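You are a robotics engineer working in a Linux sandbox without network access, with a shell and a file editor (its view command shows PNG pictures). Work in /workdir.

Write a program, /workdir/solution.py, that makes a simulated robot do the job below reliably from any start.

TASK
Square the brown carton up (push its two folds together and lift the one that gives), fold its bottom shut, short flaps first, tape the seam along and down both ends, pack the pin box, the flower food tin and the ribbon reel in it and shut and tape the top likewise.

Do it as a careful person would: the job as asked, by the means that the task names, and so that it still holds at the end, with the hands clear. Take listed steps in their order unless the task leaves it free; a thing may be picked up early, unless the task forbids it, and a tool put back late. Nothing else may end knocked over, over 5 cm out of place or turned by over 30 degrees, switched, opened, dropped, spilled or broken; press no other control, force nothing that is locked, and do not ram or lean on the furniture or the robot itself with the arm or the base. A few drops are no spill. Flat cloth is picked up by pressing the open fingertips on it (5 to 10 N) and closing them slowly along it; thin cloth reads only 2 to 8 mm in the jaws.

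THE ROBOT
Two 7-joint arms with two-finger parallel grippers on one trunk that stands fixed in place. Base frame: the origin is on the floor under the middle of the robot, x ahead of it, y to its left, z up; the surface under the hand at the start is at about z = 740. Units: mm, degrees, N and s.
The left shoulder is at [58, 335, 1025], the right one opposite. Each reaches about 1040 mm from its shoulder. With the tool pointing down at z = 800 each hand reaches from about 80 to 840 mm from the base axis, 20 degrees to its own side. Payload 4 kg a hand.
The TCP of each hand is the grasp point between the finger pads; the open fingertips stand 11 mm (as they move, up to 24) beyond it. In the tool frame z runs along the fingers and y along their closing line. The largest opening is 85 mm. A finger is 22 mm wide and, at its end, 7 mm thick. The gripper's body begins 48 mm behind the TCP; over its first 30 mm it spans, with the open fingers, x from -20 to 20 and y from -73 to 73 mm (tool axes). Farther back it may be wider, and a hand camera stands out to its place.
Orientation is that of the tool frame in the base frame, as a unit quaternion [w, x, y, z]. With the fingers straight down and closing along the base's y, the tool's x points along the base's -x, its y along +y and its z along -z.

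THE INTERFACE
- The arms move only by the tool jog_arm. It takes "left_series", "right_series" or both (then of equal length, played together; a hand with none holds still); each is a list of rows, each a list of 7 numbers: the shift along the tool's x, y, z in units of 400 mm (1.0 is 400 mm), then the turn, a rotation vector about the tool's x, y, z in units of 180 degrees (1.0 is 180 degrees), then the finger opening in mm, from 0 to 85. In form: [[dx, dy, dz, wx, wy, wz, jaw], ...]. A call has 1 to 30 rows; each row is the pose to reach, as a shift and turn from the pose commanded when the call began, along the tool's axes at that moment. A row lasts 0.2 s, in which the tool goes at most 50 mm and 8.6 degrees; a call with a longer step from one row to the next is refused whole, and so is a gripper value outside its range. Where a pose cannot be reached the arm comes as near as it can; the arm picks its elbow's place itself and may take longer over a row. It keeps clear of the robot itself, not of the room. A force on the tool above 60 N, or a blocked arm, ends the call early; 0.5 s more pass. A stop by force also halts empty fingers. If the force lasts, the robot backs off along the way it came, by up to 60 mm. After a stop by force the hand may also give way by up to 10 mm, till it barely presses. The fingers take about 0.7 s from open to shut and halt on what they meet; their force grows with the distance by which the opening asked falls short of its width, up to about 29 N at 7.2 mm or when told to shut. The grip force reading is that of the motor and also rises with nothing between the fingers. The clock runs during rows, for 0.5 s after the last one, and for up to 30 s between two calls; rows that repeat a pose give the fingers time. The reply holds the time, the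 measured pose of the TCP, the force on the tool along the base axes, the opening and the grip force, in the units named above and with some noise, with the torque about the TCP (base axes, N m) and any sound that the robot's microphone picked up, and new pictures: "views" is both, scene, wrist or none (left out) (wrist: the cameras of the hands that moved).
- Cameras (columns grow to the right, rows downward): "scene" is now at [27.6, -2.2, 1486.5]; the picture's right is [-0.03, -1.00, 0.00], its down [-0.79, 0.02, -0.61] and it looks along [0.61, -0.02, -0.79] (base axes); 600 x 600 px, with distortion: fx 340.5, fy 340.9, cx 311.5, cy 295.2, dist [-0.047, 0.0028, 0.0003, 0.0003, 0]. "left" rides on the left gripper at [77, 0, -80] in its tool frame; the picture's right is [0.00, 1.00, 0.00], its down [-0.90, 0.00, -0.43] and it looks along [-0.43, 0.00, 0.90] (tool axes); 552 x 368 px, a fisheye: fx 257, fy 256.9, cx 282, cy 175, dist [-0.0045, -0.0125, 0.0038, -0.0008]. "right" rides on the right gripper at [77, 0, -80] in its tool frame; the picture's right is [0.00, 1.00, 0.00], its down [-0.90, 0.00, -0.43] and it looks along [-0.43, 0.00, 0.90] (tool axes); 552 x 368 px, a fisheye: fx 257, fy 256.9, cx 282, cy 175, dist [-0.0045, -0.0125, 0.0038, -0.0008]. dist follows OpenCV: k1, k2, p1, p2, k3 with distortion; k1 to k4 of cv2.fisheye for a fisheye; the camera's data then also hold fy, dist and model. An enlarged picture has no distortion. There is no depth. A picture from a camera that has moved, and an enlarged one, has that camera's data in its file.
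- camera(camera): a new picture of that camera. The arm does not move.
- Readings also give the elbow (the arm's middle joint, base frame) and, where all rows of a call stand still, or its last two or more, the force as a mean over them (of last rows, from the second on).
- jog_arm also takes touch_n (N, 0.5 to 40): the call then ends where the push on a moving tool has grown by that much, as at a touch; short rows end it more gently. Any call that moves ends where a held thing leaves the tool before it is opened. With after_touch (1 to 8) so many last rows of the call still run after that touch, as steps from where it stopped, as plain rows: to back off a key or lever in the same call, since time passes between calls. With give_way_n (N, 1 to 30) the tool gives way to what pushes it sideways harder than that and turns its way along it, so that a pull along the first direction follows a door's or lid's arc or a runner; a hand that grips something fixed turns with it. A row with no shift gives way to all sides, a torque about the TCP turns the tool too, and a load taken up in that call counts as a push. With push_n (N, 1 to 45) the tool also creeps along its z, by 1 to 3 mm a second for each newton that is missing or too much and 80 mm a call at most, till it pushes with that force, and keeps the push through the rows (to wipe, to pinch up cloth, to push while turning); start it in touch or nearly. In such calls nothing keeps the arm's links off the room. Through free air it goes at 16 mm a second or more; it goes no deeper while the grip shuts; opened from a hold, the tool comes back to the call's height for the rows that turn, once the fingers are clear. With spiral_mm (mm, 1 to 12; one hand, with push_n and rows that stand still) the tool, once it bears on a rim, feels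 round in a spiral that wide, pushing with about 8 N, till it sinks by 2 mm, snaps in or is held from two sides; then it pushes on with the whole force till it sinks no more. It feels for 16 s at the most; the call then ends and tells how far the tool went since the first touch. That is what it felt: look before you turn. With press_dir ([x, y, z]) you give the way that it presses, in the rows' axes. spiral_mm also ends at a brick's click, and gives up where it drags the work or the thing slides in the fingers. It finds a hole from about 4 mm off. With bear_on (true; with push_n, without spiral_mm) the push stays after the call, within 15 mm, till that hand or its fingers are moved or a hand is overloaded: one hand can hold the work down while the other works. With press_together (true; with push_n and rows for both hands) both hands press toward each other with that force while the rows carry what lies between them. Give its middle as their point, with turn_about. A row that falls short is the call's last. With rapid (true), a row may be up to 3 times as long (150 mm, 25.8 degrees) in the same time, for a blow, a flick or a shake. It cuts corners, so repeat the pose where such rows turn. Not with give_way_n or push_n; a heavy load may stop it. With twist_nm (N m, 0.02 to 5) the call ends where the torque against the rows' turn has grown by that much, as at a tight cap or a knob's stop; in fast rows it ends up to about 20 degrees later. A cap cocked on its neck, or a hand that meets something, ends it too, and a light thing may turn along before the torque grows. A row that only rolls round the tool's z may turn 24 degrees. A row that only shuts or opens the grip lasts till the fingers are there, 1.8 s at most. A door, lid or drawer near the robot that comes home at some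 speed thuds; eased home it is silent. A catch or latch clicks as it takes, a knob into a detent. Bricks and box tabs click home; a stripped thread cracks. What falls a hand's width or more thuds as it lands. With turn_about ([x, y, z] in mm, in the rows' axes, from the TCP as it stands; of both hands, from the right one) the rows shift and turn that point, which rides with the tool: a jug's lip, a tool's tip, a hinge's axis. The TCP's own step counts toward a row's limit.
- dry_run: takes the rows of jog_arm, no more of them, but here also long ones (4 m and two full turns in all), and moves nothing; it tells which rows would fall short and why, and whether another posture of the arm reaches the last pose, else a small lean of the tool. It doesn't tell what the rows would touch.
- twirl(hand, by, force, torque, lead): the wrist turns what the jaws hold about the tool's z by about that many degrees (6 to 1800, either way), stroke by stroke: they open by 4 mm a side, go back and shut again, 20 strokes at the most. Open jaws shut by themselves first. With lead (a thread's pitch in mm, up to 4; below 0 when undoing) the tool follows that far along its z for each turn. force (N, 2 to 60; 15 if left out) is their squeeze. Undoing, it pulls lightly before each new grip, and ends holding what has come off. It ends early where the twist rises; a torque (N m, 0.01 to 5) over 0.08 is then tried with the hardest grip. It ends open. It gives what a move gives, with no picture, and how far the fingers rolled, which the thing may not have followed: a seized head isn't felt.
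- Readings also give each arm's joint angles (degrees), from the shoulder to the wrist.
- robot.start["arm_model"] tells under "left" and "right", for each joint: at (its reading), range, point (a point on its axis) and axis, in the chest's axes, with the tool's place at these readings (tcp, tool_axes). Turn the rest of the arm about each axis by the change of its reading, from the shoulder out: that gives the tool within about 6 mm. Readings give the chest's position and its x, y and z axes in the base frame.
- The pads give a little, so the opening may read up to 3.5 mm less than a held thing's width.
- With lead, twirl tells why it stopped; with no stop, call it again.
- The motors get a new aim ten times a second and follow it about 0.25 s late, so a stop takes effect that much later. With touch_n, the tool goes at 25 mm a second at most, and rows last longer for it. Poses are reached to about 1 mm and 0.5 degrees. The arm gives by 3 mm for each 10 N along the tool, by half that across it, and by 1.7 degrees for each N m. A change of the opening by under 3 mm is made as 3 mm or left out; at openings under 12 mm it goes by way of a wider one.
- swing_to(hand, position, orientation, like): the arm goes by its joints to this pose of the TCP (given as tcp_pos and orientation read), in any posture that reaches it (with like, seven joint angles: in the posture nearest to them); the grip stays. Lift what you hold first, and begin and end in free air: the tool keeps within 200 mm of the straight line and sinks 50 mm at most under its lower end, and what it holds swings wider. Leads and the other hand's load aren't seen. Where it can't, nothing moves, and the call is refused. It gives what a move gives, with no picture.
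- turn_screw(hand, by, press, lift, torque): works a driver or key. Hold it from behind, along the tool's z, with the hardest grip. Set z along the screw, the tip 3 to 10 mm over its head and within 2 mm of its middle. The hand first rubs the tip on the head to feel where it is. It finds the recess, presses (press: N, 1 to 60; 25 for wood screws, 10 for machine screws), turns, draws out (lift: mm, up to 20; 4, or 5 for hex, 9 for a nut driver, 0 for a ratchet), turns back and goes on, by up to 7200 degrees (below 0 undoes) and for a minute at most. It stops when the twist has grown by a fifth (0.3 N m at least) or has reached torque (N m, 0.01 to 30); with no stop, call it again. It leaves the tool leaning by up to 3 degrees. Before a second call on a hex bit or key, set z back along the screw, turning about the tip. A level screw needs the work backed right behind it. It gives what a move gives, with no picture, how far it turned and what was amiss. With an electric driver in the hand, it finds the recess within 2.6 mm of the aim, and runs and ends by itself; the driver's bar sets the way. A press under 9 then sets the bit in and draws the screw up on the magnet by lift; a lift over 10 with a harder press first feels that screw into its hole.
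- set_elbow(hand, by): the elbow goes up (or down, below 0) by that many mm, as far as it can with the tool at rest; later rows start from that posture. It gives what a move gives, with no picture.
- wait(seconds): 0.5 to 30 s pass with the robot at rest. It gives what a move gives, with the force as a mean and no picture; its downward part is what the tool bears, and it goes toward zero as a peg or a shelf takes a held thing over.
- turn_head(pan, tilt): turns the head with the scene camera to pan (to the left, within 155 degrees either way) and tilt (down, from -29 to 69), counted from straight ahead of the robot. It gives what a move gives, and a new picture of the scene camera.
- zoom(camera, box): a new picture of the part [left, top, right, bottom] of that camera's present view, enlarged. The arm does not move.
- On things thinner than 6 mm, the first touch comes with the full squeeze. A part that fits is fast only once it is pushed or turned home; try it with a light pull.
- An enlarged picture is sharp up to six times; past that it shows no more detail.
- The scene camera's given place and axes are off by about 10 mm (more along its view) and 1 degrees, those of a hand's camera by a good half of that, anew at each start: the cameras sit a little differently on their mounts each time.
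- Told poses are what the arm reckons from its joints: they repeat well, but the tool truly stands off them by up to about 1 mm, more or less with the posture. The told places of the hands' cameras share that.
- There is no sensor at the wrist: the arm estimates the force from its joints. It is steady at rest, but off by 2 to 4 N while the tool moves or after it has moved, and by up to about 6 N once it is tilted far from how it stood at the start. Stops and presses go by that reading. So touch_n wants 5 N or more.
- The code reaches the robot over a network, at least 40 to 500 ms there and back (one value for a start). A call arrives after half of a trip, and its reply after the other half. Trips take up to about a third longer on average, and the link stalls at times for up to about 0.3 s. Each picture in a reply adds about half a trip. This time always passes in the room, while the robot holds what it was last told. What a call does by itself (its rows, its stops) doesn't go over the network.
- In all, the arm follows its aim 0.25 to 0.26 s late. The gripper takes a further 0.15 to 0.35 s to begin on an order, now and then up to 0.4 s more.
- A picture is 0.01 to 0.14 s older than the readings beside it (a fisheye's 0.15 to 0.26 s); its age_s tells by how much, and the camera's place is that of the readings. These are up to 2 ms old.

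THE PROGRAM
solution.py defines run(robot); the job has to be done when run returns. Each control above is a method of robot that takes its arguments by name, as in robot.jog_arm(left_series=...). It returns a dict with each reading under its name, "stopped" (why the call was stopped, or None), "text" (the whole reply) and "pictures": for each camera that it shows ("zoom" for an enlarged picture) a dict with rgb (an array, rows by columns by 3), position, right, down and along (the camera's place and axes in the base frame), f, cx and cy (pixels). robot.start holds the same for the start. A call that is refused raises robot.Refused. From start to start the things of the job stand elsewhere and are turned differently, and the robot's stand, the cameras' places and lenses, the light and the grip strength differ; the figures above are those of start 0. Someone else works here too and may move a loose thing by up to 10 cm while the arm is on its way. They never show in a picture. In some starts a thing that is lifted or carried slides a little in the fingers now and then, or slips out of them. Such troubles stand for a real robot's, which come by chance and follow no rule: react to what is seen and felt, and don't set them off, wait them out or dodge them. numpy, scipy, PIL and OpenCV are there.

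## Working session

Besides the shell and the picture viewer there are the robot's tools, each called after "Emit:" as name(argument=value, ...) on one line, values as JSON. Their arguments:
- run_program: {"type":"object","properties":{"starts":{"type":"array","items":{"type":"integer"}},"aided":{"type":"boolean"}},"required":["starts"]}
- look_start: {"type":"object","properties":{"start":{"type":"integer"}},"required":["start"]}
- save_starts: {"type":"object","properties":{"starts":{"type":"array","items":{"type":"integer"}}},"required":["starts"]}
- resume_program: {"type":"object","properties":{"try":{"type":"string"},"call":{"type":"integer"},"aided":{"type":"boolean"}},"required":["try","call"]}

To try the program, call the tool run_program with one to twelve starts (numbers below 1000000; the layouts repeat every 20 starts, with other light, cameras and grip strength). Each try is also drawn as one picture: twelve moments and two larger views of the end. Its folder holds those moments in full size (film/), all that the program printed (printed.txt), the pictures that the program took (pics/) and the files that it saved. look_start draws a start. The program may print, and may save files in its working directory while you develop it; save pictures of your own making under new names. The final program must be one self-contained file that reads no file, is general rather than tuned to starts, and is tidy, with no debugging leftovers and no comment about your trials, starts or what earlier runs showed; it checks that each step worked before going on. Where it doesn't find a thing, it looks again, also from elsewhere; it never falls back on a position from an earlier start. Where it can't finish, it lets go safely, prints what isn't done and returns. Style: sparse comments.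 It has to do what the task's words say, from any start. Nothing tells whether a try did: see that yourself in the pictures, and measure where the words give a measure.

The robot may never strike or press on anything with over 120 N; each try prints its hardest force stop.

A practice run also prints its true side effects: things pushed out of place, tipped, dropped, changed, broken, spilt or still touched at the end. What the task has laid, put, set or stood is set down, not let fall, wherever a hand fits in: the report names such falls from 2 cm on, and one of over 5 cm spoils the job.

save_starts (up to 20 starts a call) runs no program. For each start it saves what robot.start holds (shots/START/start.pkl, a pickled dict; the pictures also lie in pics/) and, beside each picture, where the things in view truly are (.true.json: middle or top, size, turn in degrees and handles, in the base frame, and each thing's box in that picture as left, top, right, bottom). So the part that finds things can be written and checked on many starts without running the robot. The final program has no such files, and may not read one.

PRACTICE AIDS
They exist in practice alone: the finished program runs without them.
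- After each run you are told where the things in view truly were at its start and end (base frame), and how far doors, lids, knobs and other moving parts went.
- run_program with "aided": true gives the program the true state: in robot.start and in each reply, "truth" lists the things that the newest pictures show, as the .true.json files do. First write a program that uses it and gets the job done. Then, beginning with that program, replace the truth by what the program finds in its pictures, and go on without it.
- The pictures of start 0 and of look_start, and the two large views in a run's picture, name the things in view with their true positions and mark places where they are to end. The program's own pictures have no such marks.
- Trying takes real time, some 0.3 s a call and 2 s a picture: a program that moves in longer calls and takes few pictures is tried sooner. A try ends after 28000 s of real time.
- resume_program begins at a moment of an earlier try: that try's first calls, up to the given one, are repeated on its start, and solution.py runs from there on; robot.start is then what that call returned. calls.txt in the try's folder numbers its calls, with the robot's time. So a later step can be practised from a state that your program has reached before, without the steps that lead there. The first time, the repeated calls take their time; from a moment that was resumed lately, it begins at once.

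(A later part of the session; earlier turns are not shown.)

```bash
cd /workdir; ls; ls runs | tail -20; wc -l dev/parts/*.py; cat dev/parts/a_base.py dev/parts/b_models.py
```

```text
dev
m.png
m2.png
pics
runs
shots
solution.py
start0
045_start4
045_start5
045_start7
045_start9
046_start5
047_start5
048_start10
048_start11
048_start2
048_start3
048_start6
048_start8
049_start11
050_start6
051_start24
051_start32
051_start34
051_start35
051_start37
051_start38
  114 dev/parts/a_base.py
  193 dev/parts/b_models.py
  210 dev/parts/c_vision.py
  123 dev/parts/d_arms.py
   98 dev/parts/e_plan.py
  822 dev/parts/f_job.py
 1560 total
"""Square a flat carton up, tape its bottom, pack three things in it and tape its top."""
import re
from collections import namedtuple
from contextlib import suppress
from functools import partial
from itertools import product, takewhile

import cv2
import numpy as np
from scipy import ndimage
from scipy.optimize import least_squares
from scipy.spatial.transform import Rotation

X, Y, Z = np.eye(3)
TABLE = 740.0
SIDE = {'left': 1, 'right': -1}

Pose = namedtuple('Pose', 'p R jaw')
Place = namedtuple('Place', 'p R')
Stowing = namedtuple('Stowing', 'width lower slide facing leans')


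class Failed(Exception):
    """A step did not have the result that it should have."""


class OutOfReach(Failed):
    pass


# ---------------------------------------------------------------- geometry

def vec(*values):
    return np.array(values, float)


def cos(degrees):
    return np.cos(np.radians(degrees))


def sin(degrees):
    return np.sin(np.radians(degrees))


def norm(v):
    return np.linalg.norm(v, axis=-1)


def unit(v):
    return v / norm(v)[..., None]


def at_height(p, z):
    return vec(p[0], p[1], z)


def heading(v):
    return np.degrees(np.arctan2(v[1], v[0]))


def direction(yaw):
    return vec(cos(yaw), sin(yaw), 0)


def wrap(degrees, middle=0):
    return (degrees - middle + 180) % 360 + middle - 180


def toward(v, way):
    """v or its opposite, whichever points more along way."""
    return v if v @ way >= 0 else -v


def turned(rotvec):
    return Rotation.from_rotvec(rotvec).as_matrix()


def rot(axis, degrees):
    return turned(unit(axis) * np.radians(degrees))


def rotvec(R):
    return Rotation.from_matrix(R).as_rotvec()


def frame(z, x):
    z = unit(z)
    x = unit(x - z * (x @ z))
    return np.column_stack([x, np.cross(z, x), z])


def down(yaw):
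    return frame(-Z, -direction(yaw))


def leaning(way, degrees, camera):
    """Fingers down but tipped toward way, with the hand's camera on the given side."""
    return frame(way * sin(degrees) - Z * cos(degrees), camera)


def tip_length(jaw):
    return np.sqrt(57.15 ** 2 - (jaw / 2 - 5) ** 2) - 32.1 - 0.6 * (1 - jaw / 85)


def touching(R, jaw, point, normal):
    """The pose in which the fingertips just touch a face at this point."""
    half = 11 * abs(normal @ R[:, 0]) + (jaw / 2 + 7) * abs(normal @ R[:, 1])
    return Pose(point + normal * half - R[:, 2] * tip_length(jaw), R, jaw)


def shifted(pose, by):
    return pose._replace(p=pose.p + by)


# ---------------------------------------------------------------- shapes

PLAIN, CARD, TAPE, RED, BLUE, GREEN, DARK, WHITE = range(8)


class Prism:
    """A convex outline drawn out along z. A model is a list of these."""

    def __init__(self, colour, outline, low, high, origin=np.zeros(3), axes=np.eye(3)):
        self.colour = colour
        a, b = (origin + np.c_[outline, np.full(len(outline), z)] @ axes.T for z in (low, high))
        after = np.roll(np.arange(len(a)), -1)
        self.edges = [*zip(a, a[after]), *zip(b, b[after]), *zip(a, b)]
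        sides = unit(np.cross(a[after] - a, axes[:, 2]))
        sides *= np.sign(sides[0] @ (a[0] - a.mean(0)))
        self.normals = np.vstack([sides, -axes[:, 2], axes[:, 2]])
        self.offsets = (self.normals * np.vstack([a, a[0], b[0]])).sum(1)


def rectangle(x0, x1, y0, y1):
    return [(x0, y0), (x1, y0), (x1, y1), (x0, y1)]


def circle(radius, x=0, y=0):
    return [(x + radius * cos(a), y + radius * sin(a)) for a in range(0, 360, 15)]


def link(a, b, radius):
    along = heading(np.subtract(b, a))
    return [(end[0] + radius * cos(along + turn + k), end[1] + radius * sin(along + turn + k))
            for end, turn in ((b, 0), (a, 180)) for k in (-90, -45, 0, 45, 90)]


# The carton's axes: u along its seams, h from bottom to top, d across; the origin is its middle.
HALF_U, HALF_D, BOARD, FLAP = 100, 70, 3.5, 71
HINGE = {'short': 47, 'long': 51}
BOTTOM, TOP = -1, 1


def carton_model(skew, folds):
    """skew is 90 when it is square; folds holds four flap angles for either end."""
    rise = 2 * HALF_D * vec(cos(skew), 0, sin(skew))
    left, right = vec(-HALF_U, 0, -HALF_D), vec(HALF_U, 0, -HALF_D)
    corners = [left, right, right + rise, left + rise]
    model = []
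    for i, kind in enumerate(('long', 'short') * 2):
        a, b = corners[i], corners[(i + 1) % 4]
        along, half = unit(b - a), norm(b - a) / 2
        out = np.cross(Y, along)
        middle = (a + b + out * BOARD) / 2
        wall = rectangle(-half, half, -HINGE[kind], HINGE[kind])
        model.append(Prism(CARD, wall, -BOARD / 2, BOARD / 2, middle, np.c_[along, Y, out]))
        for end in (BOTTOM, TOP):
            way = end * Y * cos(folds[end][i]) - out * sin(folds[end][i])
            model.append(Prism(CARD, rectangle(BOARD - half, half - BOARD, 0, FLAP), -BOARD / 2, BOARD / 2,
                               middle + end * Y * HINGE[kind], np.c_[along, way, np.cross(along, way)]))
    return model


# The gun's axes: x from handle to nose, z along its roll, upward as it lies on its side plate.
ROLLER, ROLLER_RADIUS = vec(141.5, -50.5, 0), 12
GUN_GRIP, GUN_HEIGHT = vec(-48, -17, -1), 29
GUN = [Prism(RED, rectangle(-151, -25, -27, -8), -16, 15),
       Prism(TAPE, circle(54.5, 36.5, 8), -24, 24),
       Prism(RED, circle(37.5, 36.5, 8), -24, 24.5),
       Prism(PLAIN, circle(ROLLER_RADIUS, *ROLLER[:2]), -25, 25)]

CALIBRATION_JAW = 58
FINGERS = [Prism(colour, np.array(outline) * (1, side), -half, half, axes=np.c_[Z, Y, -X])
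           for side in (1, -1) for colour, half, outline in (
               (DARK, 18, link((-77.7, 61.8), (-30.4, 54.6), 5.7)),
               (DARK, 19, link((-75.6, 13.1), (-24, 36.1), 6)),
               (DARK, 13, [(-36, 48.4), (-24.4, 52.5), (-21, 42.9), (-33.6, 39.8)]),
               (DARK, 7, rectangle(-30, 13, 36, 42.5)),
               (PLAIN, 11, rectangle(-18.6, 19.7, 28.5, 36)),
               (DARK, 15, [(-77, 0), (-77, 40), (-49.6, 18), (-47.5, 15), (-47.5, 0)]))]


class Thing:
    """Something on the table. discs are (x, y, radius, height) in its own axes and cover it."""
    least_score = 0.8

    def __init__(self, name, colour, model, height, discs, symmetry):
        self.name, self.colour, self.model, self.symmetry = name, colour, model, symmetry
        self.height, self.discs = height, np.array(discs, float)
        self.place = Place(vec(0, 0, TABLE + height / 2), np.eye(3))
        self.packed = False

    def middle(self):
        return self.place.p

    def radius(self):
        return (norm(self.discs[:, :2]) + self.discs[:, 2]).max()

    def rests(self):
        """The ways in which it may lie on the table."""
        return [self.place]

    def posts(self):
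        """Upright cylinders (x, y, radius, top) that the hands have to keep clear of."""
        feet = self.place.p + self.discs[:, :2] @ self.place.R[:, :2].T
        return np.c_[feet[:, :2], self.discs[:, 2], TABLE + self.discs[:, 3]]


class Carton(Thing):
    least_score = 0.55

    def __init__(self):
        super().__init__('carton', CARD, None, 2 * (HALF_D + BOARD), [], 180)
        self.skew, self.squared, self.folds = 2, False, {BOTTOM: [0] * 4, TOP: [0] * 4}
        self.reshape()

    def reshape(self):
        self.model = carton_model(self.skew, self.folds)

    def middle(self):
        return self.place.p + self.place.R @ vec(cos(self.skew), 0, sin(self.skew) - 1) * HALF_D

    def radius(self):
        return 165 + 45 * cos(self.skew)

    def posts(self):
        marks = np.vstack([np.linspace(a, b, 12) for prism in self.model for a, b in prism.edges[:4]])
        marks = self.place.p + marks @ self.place.R.T
        return np.c_[marks[:, :2], np.full(len(marks), 6), marks[:, 2] + BOARD]

    def extent(self, way):
        """How far the squared carton reaches from its middle in this direction."""
        u, h, d = way @ self.place.R
        ends = BOARD / 2 if min(self.folds[TOP if h > 0 else BOTTOM]) > 80 else FLAP - 0.5
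        return abs(u) * (HALF_U + BOARD) + abs(h) * (HINGE['long'] + ends) + abs(d) * (HALF_D + BOARD)

    def rests(self):
        if not self.squared:
            return [self.place]
        turns = [rot(Z, yaw) @ R for R in (np.eye(3), rot(Y, 90)) for yaw in (0, 180)] + [rot(X, 90), rot(X, -90)]
        return [Place(at_height(self.place.p, TABLE + self.extent(-self.place.R @ R[2])), R) for R in turns]

    def seam(self):
        """The way along the seam toward the robot."""
        return toward(self.place.R[:, 0], -X)


def tape_gun():
    discs = [(36, 8, 55, 58), (105, -35, 28, 54), (141, -50, 14, 55), (-15, 5, 30, 4)]
    discs += [(x, -17, 13, 45) for x in range(-142, -20, 15)]
    return Thing('tape gun', RED, GUN, 2 * GUN_HEIGHT, discs, 360)


def leaflet():
    sheet = Prism(WHITE, rectangle(-210, 210, 0, 282), -1, 0, -Z * 132, frame(Z * sin(20) - X * cos(20), -Y))
    discs = [(x, y, 10, 3 * x + 15) for x in (10, 35, 60, 85) for y in range(-200, 201, 20)]
    return Thing('leaflet', WHITE, [sheet], 264, discs, 360)


def goods():
    """Each thing to pack, its width in the jaws, and how it goes in.

    It is lowered and then slid along the seam, to stations counted from the carton's middle away from the
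    robot. The hand's camera faces the same way (1) or back (-1), and the wrist leans toward it.
    """
    box = [Prism(BLUE, rectangle(-40, 40, -25, 25), -14, 14)]
    reel = [Prism(RED, circle(26.5), -15, 15)]
    tin = [Prism(GREEN, circle(24.5), -20, 20), Prism(PLAIN, circle(25.7), 10, 19.5)]
    halves = [(x, 0, 32, 28) for x in (-17, 17)]
    return {Thing('pin box', BLUE, box, 28, halves, 180): Stowing(50, -50, -59, 1, (15, 22)),
            Thing('ribbon reel', RED, reel, 30, [(0, 0, 27, 30)], 0): Stowing(54, 64, 72, -1, (22, 28)),
            Thing('flower food tin', GREEN, tin, 40, [(0, 0, 26, 40)], 0): Stowing(52, 12, 12, 1, (-12, -25))}


TABLE_EDGE = [Prism(CARD, rectangle(0, 2, -400, 400), -30, 0)]


def gaps(points, posts):
    """Distance from each point to each post."""
    aside = norm(points[..., None, :2] - posts[:, :2]) - posts[:, 2]
    return np.hypot(np.maximum(aside, 0), np.maximum(points[..., None, 2] - posts[:, 3], 0))


def clearance(pose, posts):
    half = pose.jaw / 2
    balls = np.array([ball for s in (1, -1) for ball in (
        (0, s * (half + 5), 12, 11), (0, s * (half + 7), -8, 11), (0, s * (half + 22), -30, 15),
        (0, s * 56, -72, 17), (55, s * 25, -143, 27))] + [
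        (79, 0, -92, 23), (-35, 0, -98, 22), (0, 0, -90, 40), (0, 0, -160, 47), (0, 0, -235, 47), (0, 0, -310, 50)])
    return (gaps(pose.p + balls[:, :3] @ pose.R.T, posts) - balls[:, 3:]).min()


def stretch(hand, pose):
    """The share of the arm's length that the pose takes."""
    return norm(pose.p - pose.R[:, 2] * 310 - vec(58, SIDE[hand] * 335, 1025)) / 725
```

```bash
cd /workdir; cat dev/parts/c_vision.py
```

```text
# ---------------------------------------------------------------- finding things in pictures

def cast(model, eye, rays):
    """Depth, face normal and colour of what each ray meets first."""
    depth, normal, colour = np.full(len(rays), 1e6), np.zeros_like(rays), np.full(len(rays), PLAIN)
    for prism in model:
        slope = rays @ prism.normals.T + 1e-12
        reach = (prism.offsets - prism.normals @ eye) / slope
        enter = np.where(slope < 0, reach, -np.inf)
        near = enter.max(1)
        hit = (near < np.where(slope > 0, reach, np.inf).min(1)) & (near < depth)
        depth[hit], normal[hit], colour[hit] = near[hit], prism.normals[enter.argmax(1)[hit]], prism.colour
    return depth, normal, colour


def visible_edges(model, eye, spacing):
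    """Points on the edges that show from eye, the way across each, and the colours on both sides."""
    a, b = np.array([edge for prism in model for edge in prism.edges]).transpose(1, 0, 2)
    counts = np.maximum(1, norm(b - a) / spacing).astype(int)
    share = np.concatenate([(np.arange(n) + 0.5) / n for n in counts])
    along = np.repeat(b - a, counts, 0)
    points = np.repeat(a, counts, 0) + along * share[:, None]
    across = unit(np.cross(along, points - eye))
    (d1, n1, c1), (d2, n2, c2) = (cast(model, eye, unit(points + across * k - eye)) for k in (0.6, -0.6))
    differ = (c1 != c2) | (abs(d1 - d2) > 12) | ((n1 * n2).sum(1) < 0.9)
    keep = differ & (abs(np.minimum(d1, d2) - norm(points - eye)) < 3.5)
    return points[keep], across[keep], c1[keep], c2[keep]


def ramp(value, none, full):
    return np.clip((value - none) / (full - none), 0, 1)


def blurred(image, sigma):
    return cv2.GaussianBlur(image, (0, 0), sigma)


def gradient(image):
    return np.stack([cv2.Sobel(image, -1, 1, 0), cv2.Sobel(image, -1, 0, 1)], -1) / 8


class Picture:
    """An enlarged picture. white is the table's colour; mount corrects the camera's given pose."""

    def __init__(self, shot, white=None, mount=np.zeros(6)):
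        axes = np.column_stack([shot['right'], shot['down'], shot['along']])
        self.eye = np.array(shot['position']) + axes @ mount[:3]
        self.axes = axes @ turned(np.radians(mount[3:]))
        self.f, self.centre = shot['f'], vec(shot['cx'], shot['cy'])
        rgb = blurred(shot['rgb'].astype(np.float32), 0.8) + 2
        self.rgb = rgb / np.float32(np.median(rgb) if white is None else white)
        self.fields = {}

    def project(self, points):
        local = (points - self.eye) @ self.axes
        return self.centre + self.f * local[..., :2] / local[..., 2:]

    def sample(self, image, points):
        """The image's values at rows of points."""
        return cv2.remap(image, self.project(points).astype(np.float32), None, cv2.INTER_LINEAR)

    def mask(self, colour):
        r, g, b = self.rgb.transpose(2, 0, 1)
        light = (r + g + b) / 3
        warm, purple = (r - b) / (3 * light), (r - 2 * g + b) / (3 * light)
        ramps = {CARD: ((warm, .06, .13), (purple, .18, .1)),
                 TAPE: ((warm, .24, .32), (purple, .18, .1)),
                 RED: ((purple, .1, .22),),
                 BLUE: ((warm, -.1, -.2),),
                 GREEN: ((purple, -.1, -.22),),
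                 DARK: ((light, .62, .45),),
                 WHITE: ((light, 1.1, 1.4),)}[colour]
        return np.prod([ramp(*arguments) for arguments in ramps], 0)

    def field(self, colour, sigma):
        """The slope of a colour's mask or, for PLAIN, the doubled direction of any edge."""
        key = colour, round(sigma, 1)
        if key not in self.fields:
            if colour != PLAIN:
                self.fields[key] = gradient(blurred(self.mask(colour), sigma)) * (2.5 * sigma)
            else:
                slope = gradient(np.log(self.rgb))
                gx, gy = slope[..., 0], slope[..., 1]
                scale = blurred((gx * gx + gy * gy).sum(2), 3) + 0.02 ** 2
                doubled = np.dstack([(gx * gx - gy * gy).sum(2), (2 * gx * gy).sum(2)]) / scale[..., None]
                self.fields[key] = blurred(doubled, sigma) * (0.4 * sigma)
        return self.fields[key]

    def agreement(self, model, place, blur):
        """Points on the model's edges, and a function that tells how well they match the picture at some shifts."""
        points, across, outer, inner = visible_edges(model, (self.eye - place.p) @ place.R, max(3, 2 * blur - 2))
        points, across = points @ place.R.T + place.p, across @ place.R.T
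        nx, ny = unit(self.project(points + across) - self.project(points)).T
        sigma = max(1.2, blur * self.f / norm(place.p - self.eye))
        weights = {PLAIN: np.c_[nx * nx - ny * ny, 2 * nx * ny] / len(points)}
        borders = max(1, np.sum(outer != inner))
        for colour in {*outer, *inner} - {PLAIN}:
            sign = (outer == colour) * 1.0 - (inner == colour)
            weights[colour] = np.c_[nx, ny] * sign[:, None] * min(1, blur / 3) / borders

        def match(marks, shifts=np.zeros((1, 3))):
            marks, shifts = (np.float32(v @ self.axes).T for v in (marks - self.eye, shifts))
            x, y, z = np.ascontiguousarray(marks)[:, None] + np.ascontiguousarray(shifts)[..., None]
            pixels = [k / z * np.float32(self.f) + np.float32(centre) for k, centre in zip((x, y), self.centre)]
            return sum(cv2.remap(self.field(colour, sigma), *pixels, cv2.INTER_LINEAR).reshape(len(z), -1)
                       @ np.float32(weight).ravel() for colour, weight in weights.items())
        return points, match

    def score(self, model, place):
        points, match = self.agreement(model, place, 2)
        return match(points)[0]

    def fit(self, model, place, reach, turn, plane=np.eye(3), finest=0.3):
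        """Slide and turn the model in a plane, coarse to fine, till its edges lie on the picture's."""
        step = np.clip(reach / 6, 2, 9)
        while step > finest:
            points, match = self.agreement(model, place, step * 0.8)
            middle = points.mean(0)
            notch = np.degrees(step / norm(points - middle).max())
            shifts = step * np.arange(-(reach // step), reach // step + 1)
            shifts = np.dstack(np.meshgrid(shifts, shifts)).reshape(-1, 2) @ plane[:, :2].T
            options = []
            for degrees in notch * np.arange(-(turn // notch), turn // notch + 1):
                R = rot(plane[:, 2], degrees)
                scores = match((points - middle) @ R.T + middle, shifts)
                options.append((scores.max(), R, shifts[scores.argmax()]))
            _, R, shift = max(options, key=lambda option: option[0])
            place = Place(middle + R @ (place.p - middle) + shift, R @ place.R)
            reach, turn, step = step * 1.25, min(turn, notch * 1.25), step / 2.5
        return place

    def best(self, model, places):
        return max(places, key=lambda place: self.score(model, place))

    def search(self, thing, rest):
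        """The likeliest place of a thing anywhere in the picture, lying as it does at rest."""
        offset, radius = rest.R @ thing.place.R.T @ (thing.place.p - thing.middle()), thing.radius()
        grid = np.meshgrid(np.arange(280, 900, 5.), np.arange(-750, 450, 5.), rest.p[2] - offset[2])
        grid = np.stack(grid, -1)[:, :, 0]
        mask = self.sample(self.mask(thing.colour), grid)
        size = radius / 15 if thing.colour == CARD else 4
        blobs = blurred(mask, size) - blurred(mask, 2 * size)
        peaks = np.flatnonzero(blobs == ndimage.maximum_filter(blobs, 15))
        places = []
        for seed in grid.reshape(-1, 3)[peaks[np.argsort(-blobs.flat[peaks])[:4 if thing.colour == CARD else 6]]]:
            for yaw in range(0, max(thing.symmetry, 1), 60):
                start = Place(seed + rot(Z, yaw) @ offset, rot(Z, yaw) @ rest.R)
                places.append(self.fit(thing.model, start, min(radius * 0.7, 110), min(thing.symmetry, 33), finest=2))
        return self.fit(thing.model, self.best(thing.model, places), 8, min(thing.symmetry, 4))


class Eyes:
    def __init__(self, robot):
        self.robot = robot
        self.scene = robot.turn_head(pan=-10, tilt=50)['pictures']['scene']
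        self.white, self.mount = None, np.zeros(6)

    def shot(self, centre, radius):
        view = centre - self.scene['position']
        depth = view @ self.scene['along']
        size = self.scene['rgb'].shape[0]
        half = np.clip(self.scene['f'] * radius * norm(view) / depth ** 2, size / 12, size / 2)
        middle = vec(self.scene['cx'], self.scene['cy'])
        middle += self.scene['f'] * vec(view @ self.scene['right'], view @ self.scene['down']) / depth
        corner = np.clip(middle - half, 0, size - 2 * half).astype(int)
        box = [*corner.tolist(), *(corner + int(2 * half)).tolist()]
        return self.robot.zoom(camera='scene', box=box)['pictures']['zoom']

    def look(self, centre, radius):
        return Picture(self.shot(centre, radius), self.white, self.mount)

    def look_from(self, hand):
        return Picture(self.robot.zoom(camera=hand, box=[112, 5, 452, 345])['pictures']['zoom'], self.white)

    def overview(self):
        """The whole work place; the commonest colour on the table sets the white."""
        shot = self.shot(vec(560, -130, TABLE + 60), 480)
        grid = np.stack(np.meshgrid(np.arange(430, 720, 4.), np.arange(-620, 260, 4.), TABLE), -1)[:, :, 0]
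        picture = Picture(shot, 1, self.mount)
        colours = picture.sample(picture.rgb, grid).reshape(-1, 3)
        colours = colours[colours.all(1)]
        tints = colours / colours.sum(1, keepdims=True)
        near = np.ones(len(tints), bool)
        for spread in (0.05, 0.03, 0.02):
            near = norm(tints - np.median(tints[near], 0)) < spread
        self.white = np.median(colours[near], 0)
        return Picture(shot, self.white, self.mount)

    def calibrate(self, views):
        """Correct the scene camera's pose by pictures of the fingers at known poses. Returns the misfit in mm."""
        for reach, turn in ((50, 4), (12, 2), (4, 1)):
            marks = []
            for shot, poses in views:
                picture = Picture(shot, None, self.mount)
                for pose in poses:
                    seen = picture.fit(FINGERS, Place(pose.p, pose.R), reach, turn, frame(pose.p - picture.eye, Y))
                    ray = unit(seen.p - 35 * seen.R[:, 2] - picture.eye) @ picture.axes
                    marks.append((ray, pose.p - 35 * pose.R[:, 2]))
            rays, points = map(np.array, zip(*marks))
            axes = np.column_stack([self.scene[key] for key in ('right', 'down', 'along')])

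            def misfit(mount):
                local = ((points - self.scene['position']) @ axes - mount[:3]) @ turned(np.radians(mount[3:]))
                return np.cross(local, rays)

            self.mount = least_squares(lambda mount: np.r_[misfit(mount).ravel(), mount / (25, 25, 40, 2, 2, 2)],
                                       self.mount, loss='soft_l1').x
        return np.sort(norm(misfit(self.mount)))[-2]
```

```bash
cd /workdir; cat dev/parts/d_arms.py dev/parts/e_plan.py
```

```text
# ---------------------------------------------------------------- moving the arms

def between(a, b, share):
    return Pose(a.p + (b.p - a.p) * share, a.R @ turned(rotvec(a.R.T @ b.R) * share), a.jaw + (b.jaw - a.jaw) * share)


def tilt_and_yaw(hand, R):
    """The yaw is counted within the range of that hand's last joint."""
    axis = np.cross(R[:, 2], Z)
    tilt = axis * np.arccos(np.clip(-R[2, 2], -1, 1)) / max(norm(axis), 1e-9)
    return tilt, wrap(heading(-turned(-tilt) @ R[:, 0]), SIDE[hand] * 145)


def swept(hand, a, b, share):
    """Part of the way from a to b, with the hand turning the way round that its wrist allows."""
    (tilt0, yaw0), (tilt1, yaw1) = tilt_and_yaw(hand, a.R), tilt_and_yaw(hand, b.R)
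    R = turned(tilt0 + (tilt1 - tilt0) * share) @ down(yaw0 + (yaw1 - yaw0) * share)
    return Pose(a.p + (b.p - a.p) * share, R, b.jaw)


class Arms:
    """Takes the hands through poses in the base frame. Ways are given as {hand: [poses]}."""

    def __init__(self, robot):
        self.robot, self.reply = robot, robot.start
        self.aim = {hand: self.pose(hand)._replace(jaw=85) for hand in SIDE}
        self.carrying = set()
        self.heard = []

    def pose(self, hand):
        R = Rotation.from_quat(np.roll(self.reply[hand + '_orientation'], -1)).as_matrix()
        return Pose(np.array(self.reply[hand + '_tcp_pos']), R, self.reply[hand + '_gripper_width'])

    def force(self, hand):
        return np.array(self.reply[hand + '_contact_force'])

    def moment(self, hand):
        return np.array(self.reply[hand + '_moment'])

    def forget_aims(self, hands=SIDE):
        self.aim.update({hand: self.pose(hand)._replace(jaw=self.aim[hand].jaw) for hand in hands})

    def miss(self, hand):
        """How far the hand is from its aim, in mm and degrees."""
        aim, pose = self.aim[hand], self.pose(hand)
        return vec(norm(aim.p - pose.p), np.degrees(norm(rotvec(aim.R.T @ pose.R))))

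    def row(self, hand, pose):
        aim = self.aim[hand]
        return [*map(float, (pose.p - aim.p) @ aim.R / 400), *map(float, rotvec(aim.R.T @ pose.R) / np.pi),
                float(np.clip(pose.jaw, 0, 85))]

    def play(self, rows, **options):
        """Returns True if a touch ended it."""
        while True:
            count = min(30, *map(len, rows.values()))
            self.reply = self.robot.jog_arm(**options, **{
                hand + '_series': [self.row(hand, pose) for pose in poses[:count]] for hand, poses in rows.items()})
            text, stopped = self.reply['text'], self.reply['stopped']
            self.heard += re.findall(r'\w+', ' '.join(re.findall(r'heard: (.*)', text)))
            if stopped and (row := re.search(r'row (\d+)', stopped)):
                count = min(count, int(row[1]))
            self.aim.update({hand: poses[count - 1] for hand, poses in rows.items()})
            short = any((self.miss(hand) > (20, 10)).any() for hand in rows)
            if stopped or 'out of reach' in text:
                self.forget_aims()
            if stopped and 'left the tool' in stopped:
                if lost := {hand for hand in self.carrying if f'{hand} hand' in stopped}:
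                    self.carrying -= lost
                    raise Failed('it slipped out of the fingers')
                rows = {hand: [between(self.aim[hand], poses[count - 1], 0.5)] + poses[count - 1:]
                        for hand, poses in rows.items()}
                continue
            if stopped and 'touch_n' in options and 'as was asked' in stopped:
                return True
            if stopped:
                raise Failed(stopped)
            if 'out of reach' in text and short:
                raise OutOfReach('a pose is out of reach')
            rows = {hand: poses[count:] for hand, poses in rows.items()}
            if not all(rows.values()):
                return False
            if 'out of reach' in text:
                rows = {hand: [between(self.aim[hand], poses[0], k) for k in (1 / 3, 2 / 3)] + poses
                        for hand, poses in rows.items()}

    def move(self, ways, step=40, turn=8, hold=0, **options):
        """Straight from pose to pose, at most step mm and turn degrees a row; hold rows let the force settle."""
        rows = {hand: [self.aim[hand]] for hand in ways}
        for i in range(max(map(len, ways.values()))):
            legs = {hand: (rows[hand][-1], way[min(i, len(way) - 1)]) for hand, way in ways.items()}
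            count = max(int(max(norm(b.p - a.p) / step, np.degrees(norm(rotvec(a.R.T @ b.R))) / turn) * 0.999) + 1
                        for a, b in legs.values())
            for hand, (a, b) in legs.items():
                rows[hand] += [between(a, b, k / count) for k in range(1, count + 1)]
        return self.play({hand: poses[1:] + poses[-1:] * hold for hand, poses in rows.items()}, **options)

    def together(self, stages, **options):
        """stages is a list of {hand: pose}."""
        return self.move({hand: [stage[hand] for stage in stages] for hand in stages[0]}, **options)

    def fly(self, goals, **options):
        """Through free air, where an empty hand also shows whether a stop has put its aim out."""
        count = 1
        for hand, goal in goals.items():
            start = self.aim[hand]
            (tilt0, yaw0), (tilt1, yaw1) = tilt_and_yaw(hand, start.R), tilt_and_yaw(hand, goal.R)
            turn = np.hypot(np.degrees(norm(tilt1 - tilt0)), yaw1 - yaw0)
            count = max(count, int(max(norm(goal.p - start.p) / 45, turn / 7.6)) + 1)
        self.move({hand: [swept(hand, self.aim[hand], goal, k / count) for k in range(1, count + 1)]
                   for hand, goal in goals.items()}, step=48, turn=8.3, **options)
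        if astray := [hand for hand in goals if hand not in self.carrying and (self.miss(hand) > (2, 1)).any()]:
            self.move({hand: [self.aim[hand]] for hand in astray}, hold=2)
            self.forget_aims(astray)

    def shift(self, shifts, **options):
        return self.move({hand: [shifted(self.aim[hand], by)] for hand, by in shifts.items()}, **options)

    def grip(self, hand, jaw):
        self.play({hand: [self.aim[hand]._replace(jaw=jaw)]})
        return self.pose(hand).jaw


# ---------------------------------------------------------------- planning

FLAT_HALF = vec(HALF_U + HALF_D, HINGE['long'] + FLAP)
HANDS_HALF = vec(HALF_U + HALF_D + 62, 70)
GRASP_HEIGHT = 20


def excess(value, low, high):
    return np.maximum(0, np.maximum(low - value, value - high))


def overlap(x, y, yaw, half, posts):
    """How deep the posts stand in a rectangle at each of these places; below 0, how far off they are."""
    dx, dy = posts[:, 0] - x[..., None], posts[:, 1] - y[..., None]
    c, s = cos(yaw)[..., None], sin(yaw)[..., None]
    u, h = abs(dx * c + dy * s) - half[0], abs(dy * c - dx * s) - half[1]
    distance = np.hypot(np.maximum(u, 0), np.maximum(h, 0)) + np.minimum(np.maximum(u, h), 0)
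    return (posts[:, 2] - distance).max(-1)


def drag_route(start, fixed, movable, edge):
    """Places (x, y, yaw) by which the flat carton gets to lie across the robot with room at both folds.

    fixed is the posts that must not be touched, movable those of each thing that could be set aside.
    The route holds only the start if the carton lies well enough.
    """
    cell, origin = vec(12, 12, 5), np.array((18, 20, 36))
    x, y, yaw = np.meshgrid(*[at + size * np.arange(-k, k) for at, size, k in zip(start, cell, origin)], indexing='ij')
    flat, hands = (overlap(x, y, yaw, half, fixed) for half in (FLAT_HALF, HANDS_HALF))
    final = (8 * excess(wrap(yaw, -90), -96, -84) + 2 * excess(x, max(470, edge + 110), 590) + excess(y, -215, -70)
             + 1.5 * np.maximum(np.maximum(flat, hands) + 15, 0) + 10 * np.maximum(np.maximum(flat, hands), 0))
    toll = 0.5 * np.maximum(flat + 8, 0) + 0.3 * excess(x, edge + 85, 720)
    for posts in movable:
        flat, hands = (overlap(x, y, yaw, half, posts) for half in (FLAT_HALF, HANDS_HALF))
        final += 30 * ramp(np.maximum(flat, hands), -12, 0)
        toll += 2 * ramp(flat, 0, 10)
    toll[[0, -1]] = toll[:, [0, -1]] = 1e6
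    steps = np.stack(np.meshgrid(*[(-1, 0, 1)] * 3, indexing='ij'), -1)
    cost = final
    for _ in range(60):
        cost = np.minimum(final, toll + ndimage.grey_erosion(cost, structure=-norm(steps), mode='wrap'))
    route = [origin]
    while cost[tuple(route[-1] % cost.shape)] < final[tuple(route[-1] % cost.shape)] and len(route) < 70:
        options = [(cost[tuple((route[-1] + step) % cost.shape)] + norm(step), tuple(step))
                   for step in steps.reshape(-1, 3) if step.any()]
        route.append(route[-1] + min(options)[1])
    if final[tuple(origin)] - final[tuple(route[-1] % cost.shape)] < 45:
        route = route[:1]
    return start + (route - origin) * cell


def hindrance(route, posts):
    """How deep the posts stand in the flat carton's way or where the hands need room at its folds."""
    return max(overlap(*route.T, FLAT_HALF, posts).max() - 12, overlap(*route[-1:].T, HANDS_HALF, posts).max())


def free_spot(thing, route, posts, edge):
    """The shift to the nearest place that is clear of other things and of the flat carton's route, if it has one."""
    options = []
    for x, y in product(np.arange(edge + 50, 680, 15), np.arange(60, 275, 15)):
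        shift = at_height((x, y), thing.place.p[2]) - thing.place.p
        moved = thing.posts() + (*shift[:2], 0, 0)
        room = (gaps(moved[:, :3] * (1, 1, 0), posts).min(1) - moved[:, 2]).min()
        in_the_way = 0 if route is None else max(0, hindrance(route, moved) + 25)
        options.append((norm(shift) + 8 * in_the_way + 4 * max(0, 50 - room), shift))
    return min(options, key=lambda option: option[0])[1]


def work_spot(posts, edge, foot):
    """Where the carton can be turned and taped: clear of the table's edge, the leaflet and loose things."""
    spots = np.stack(np.meshgrid(np.arange(470, 590, 5.), np.arange(-190, -85, 5.), TABLE), -1).reshape(-1, 3)
    cost = (3 * excess(spots[:, 0], edge + 116, foot - 209) + 0.15 * norm(spots - vec(510, -135, TABLE))
            + np.maximum(0, 175 - gaps(spots, posts).min(1)))
    return spots[cost.argmin()]


def holding(middle, camera, lean, roll, jaw):
    """The left hand's pose with this point between the pads."""
    R = rot(camera, roll) @ leaning(-camera, lean, camera)
    return Pose(middle - R[:, 2] * 8, R, jaw)


def best_grasp(thing, stowing, posts):
    """The pose in which to take a thing, and its lean."""
    yaws = heading(thing.place.R[:, 0]) + np.arange(0, 360, thing.symmetry or 15)
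    options = []
    for yaw, lean, roll, play in product(yaws, stowing.leans, (0, -10, 10), (22, 13)):
        height = TABLE + GRASP_HEIGHT + 32 * abs(sin(roll))
        pose = holding(at_height(thing.place.p, height), direction(yaw), lean, roll, stowing.width + play)
        wrist = tilt_and_yaw('left', pose.R)[1]
        room = min(clearance(shifted(pose, Z * lift), posts) for lift in (0, 40))
        cost = (1.5 * abs(roll) + 0.3 * abs(lean) - play + np.interp(room, (-50, 0, 14), (600, 28, 0))
                + 2 * excess(wrist, 0, 280) + 0.03 * abs(wrist - 90 * (1 + stowing.facing))
                + 2000 * excess(stretch('left', shifted(pose, Z * 60)), 0.42, 0.95))
        options.append((cost, pose, lean))
    return min(options, key=lambda option: option[0])[1:]
```

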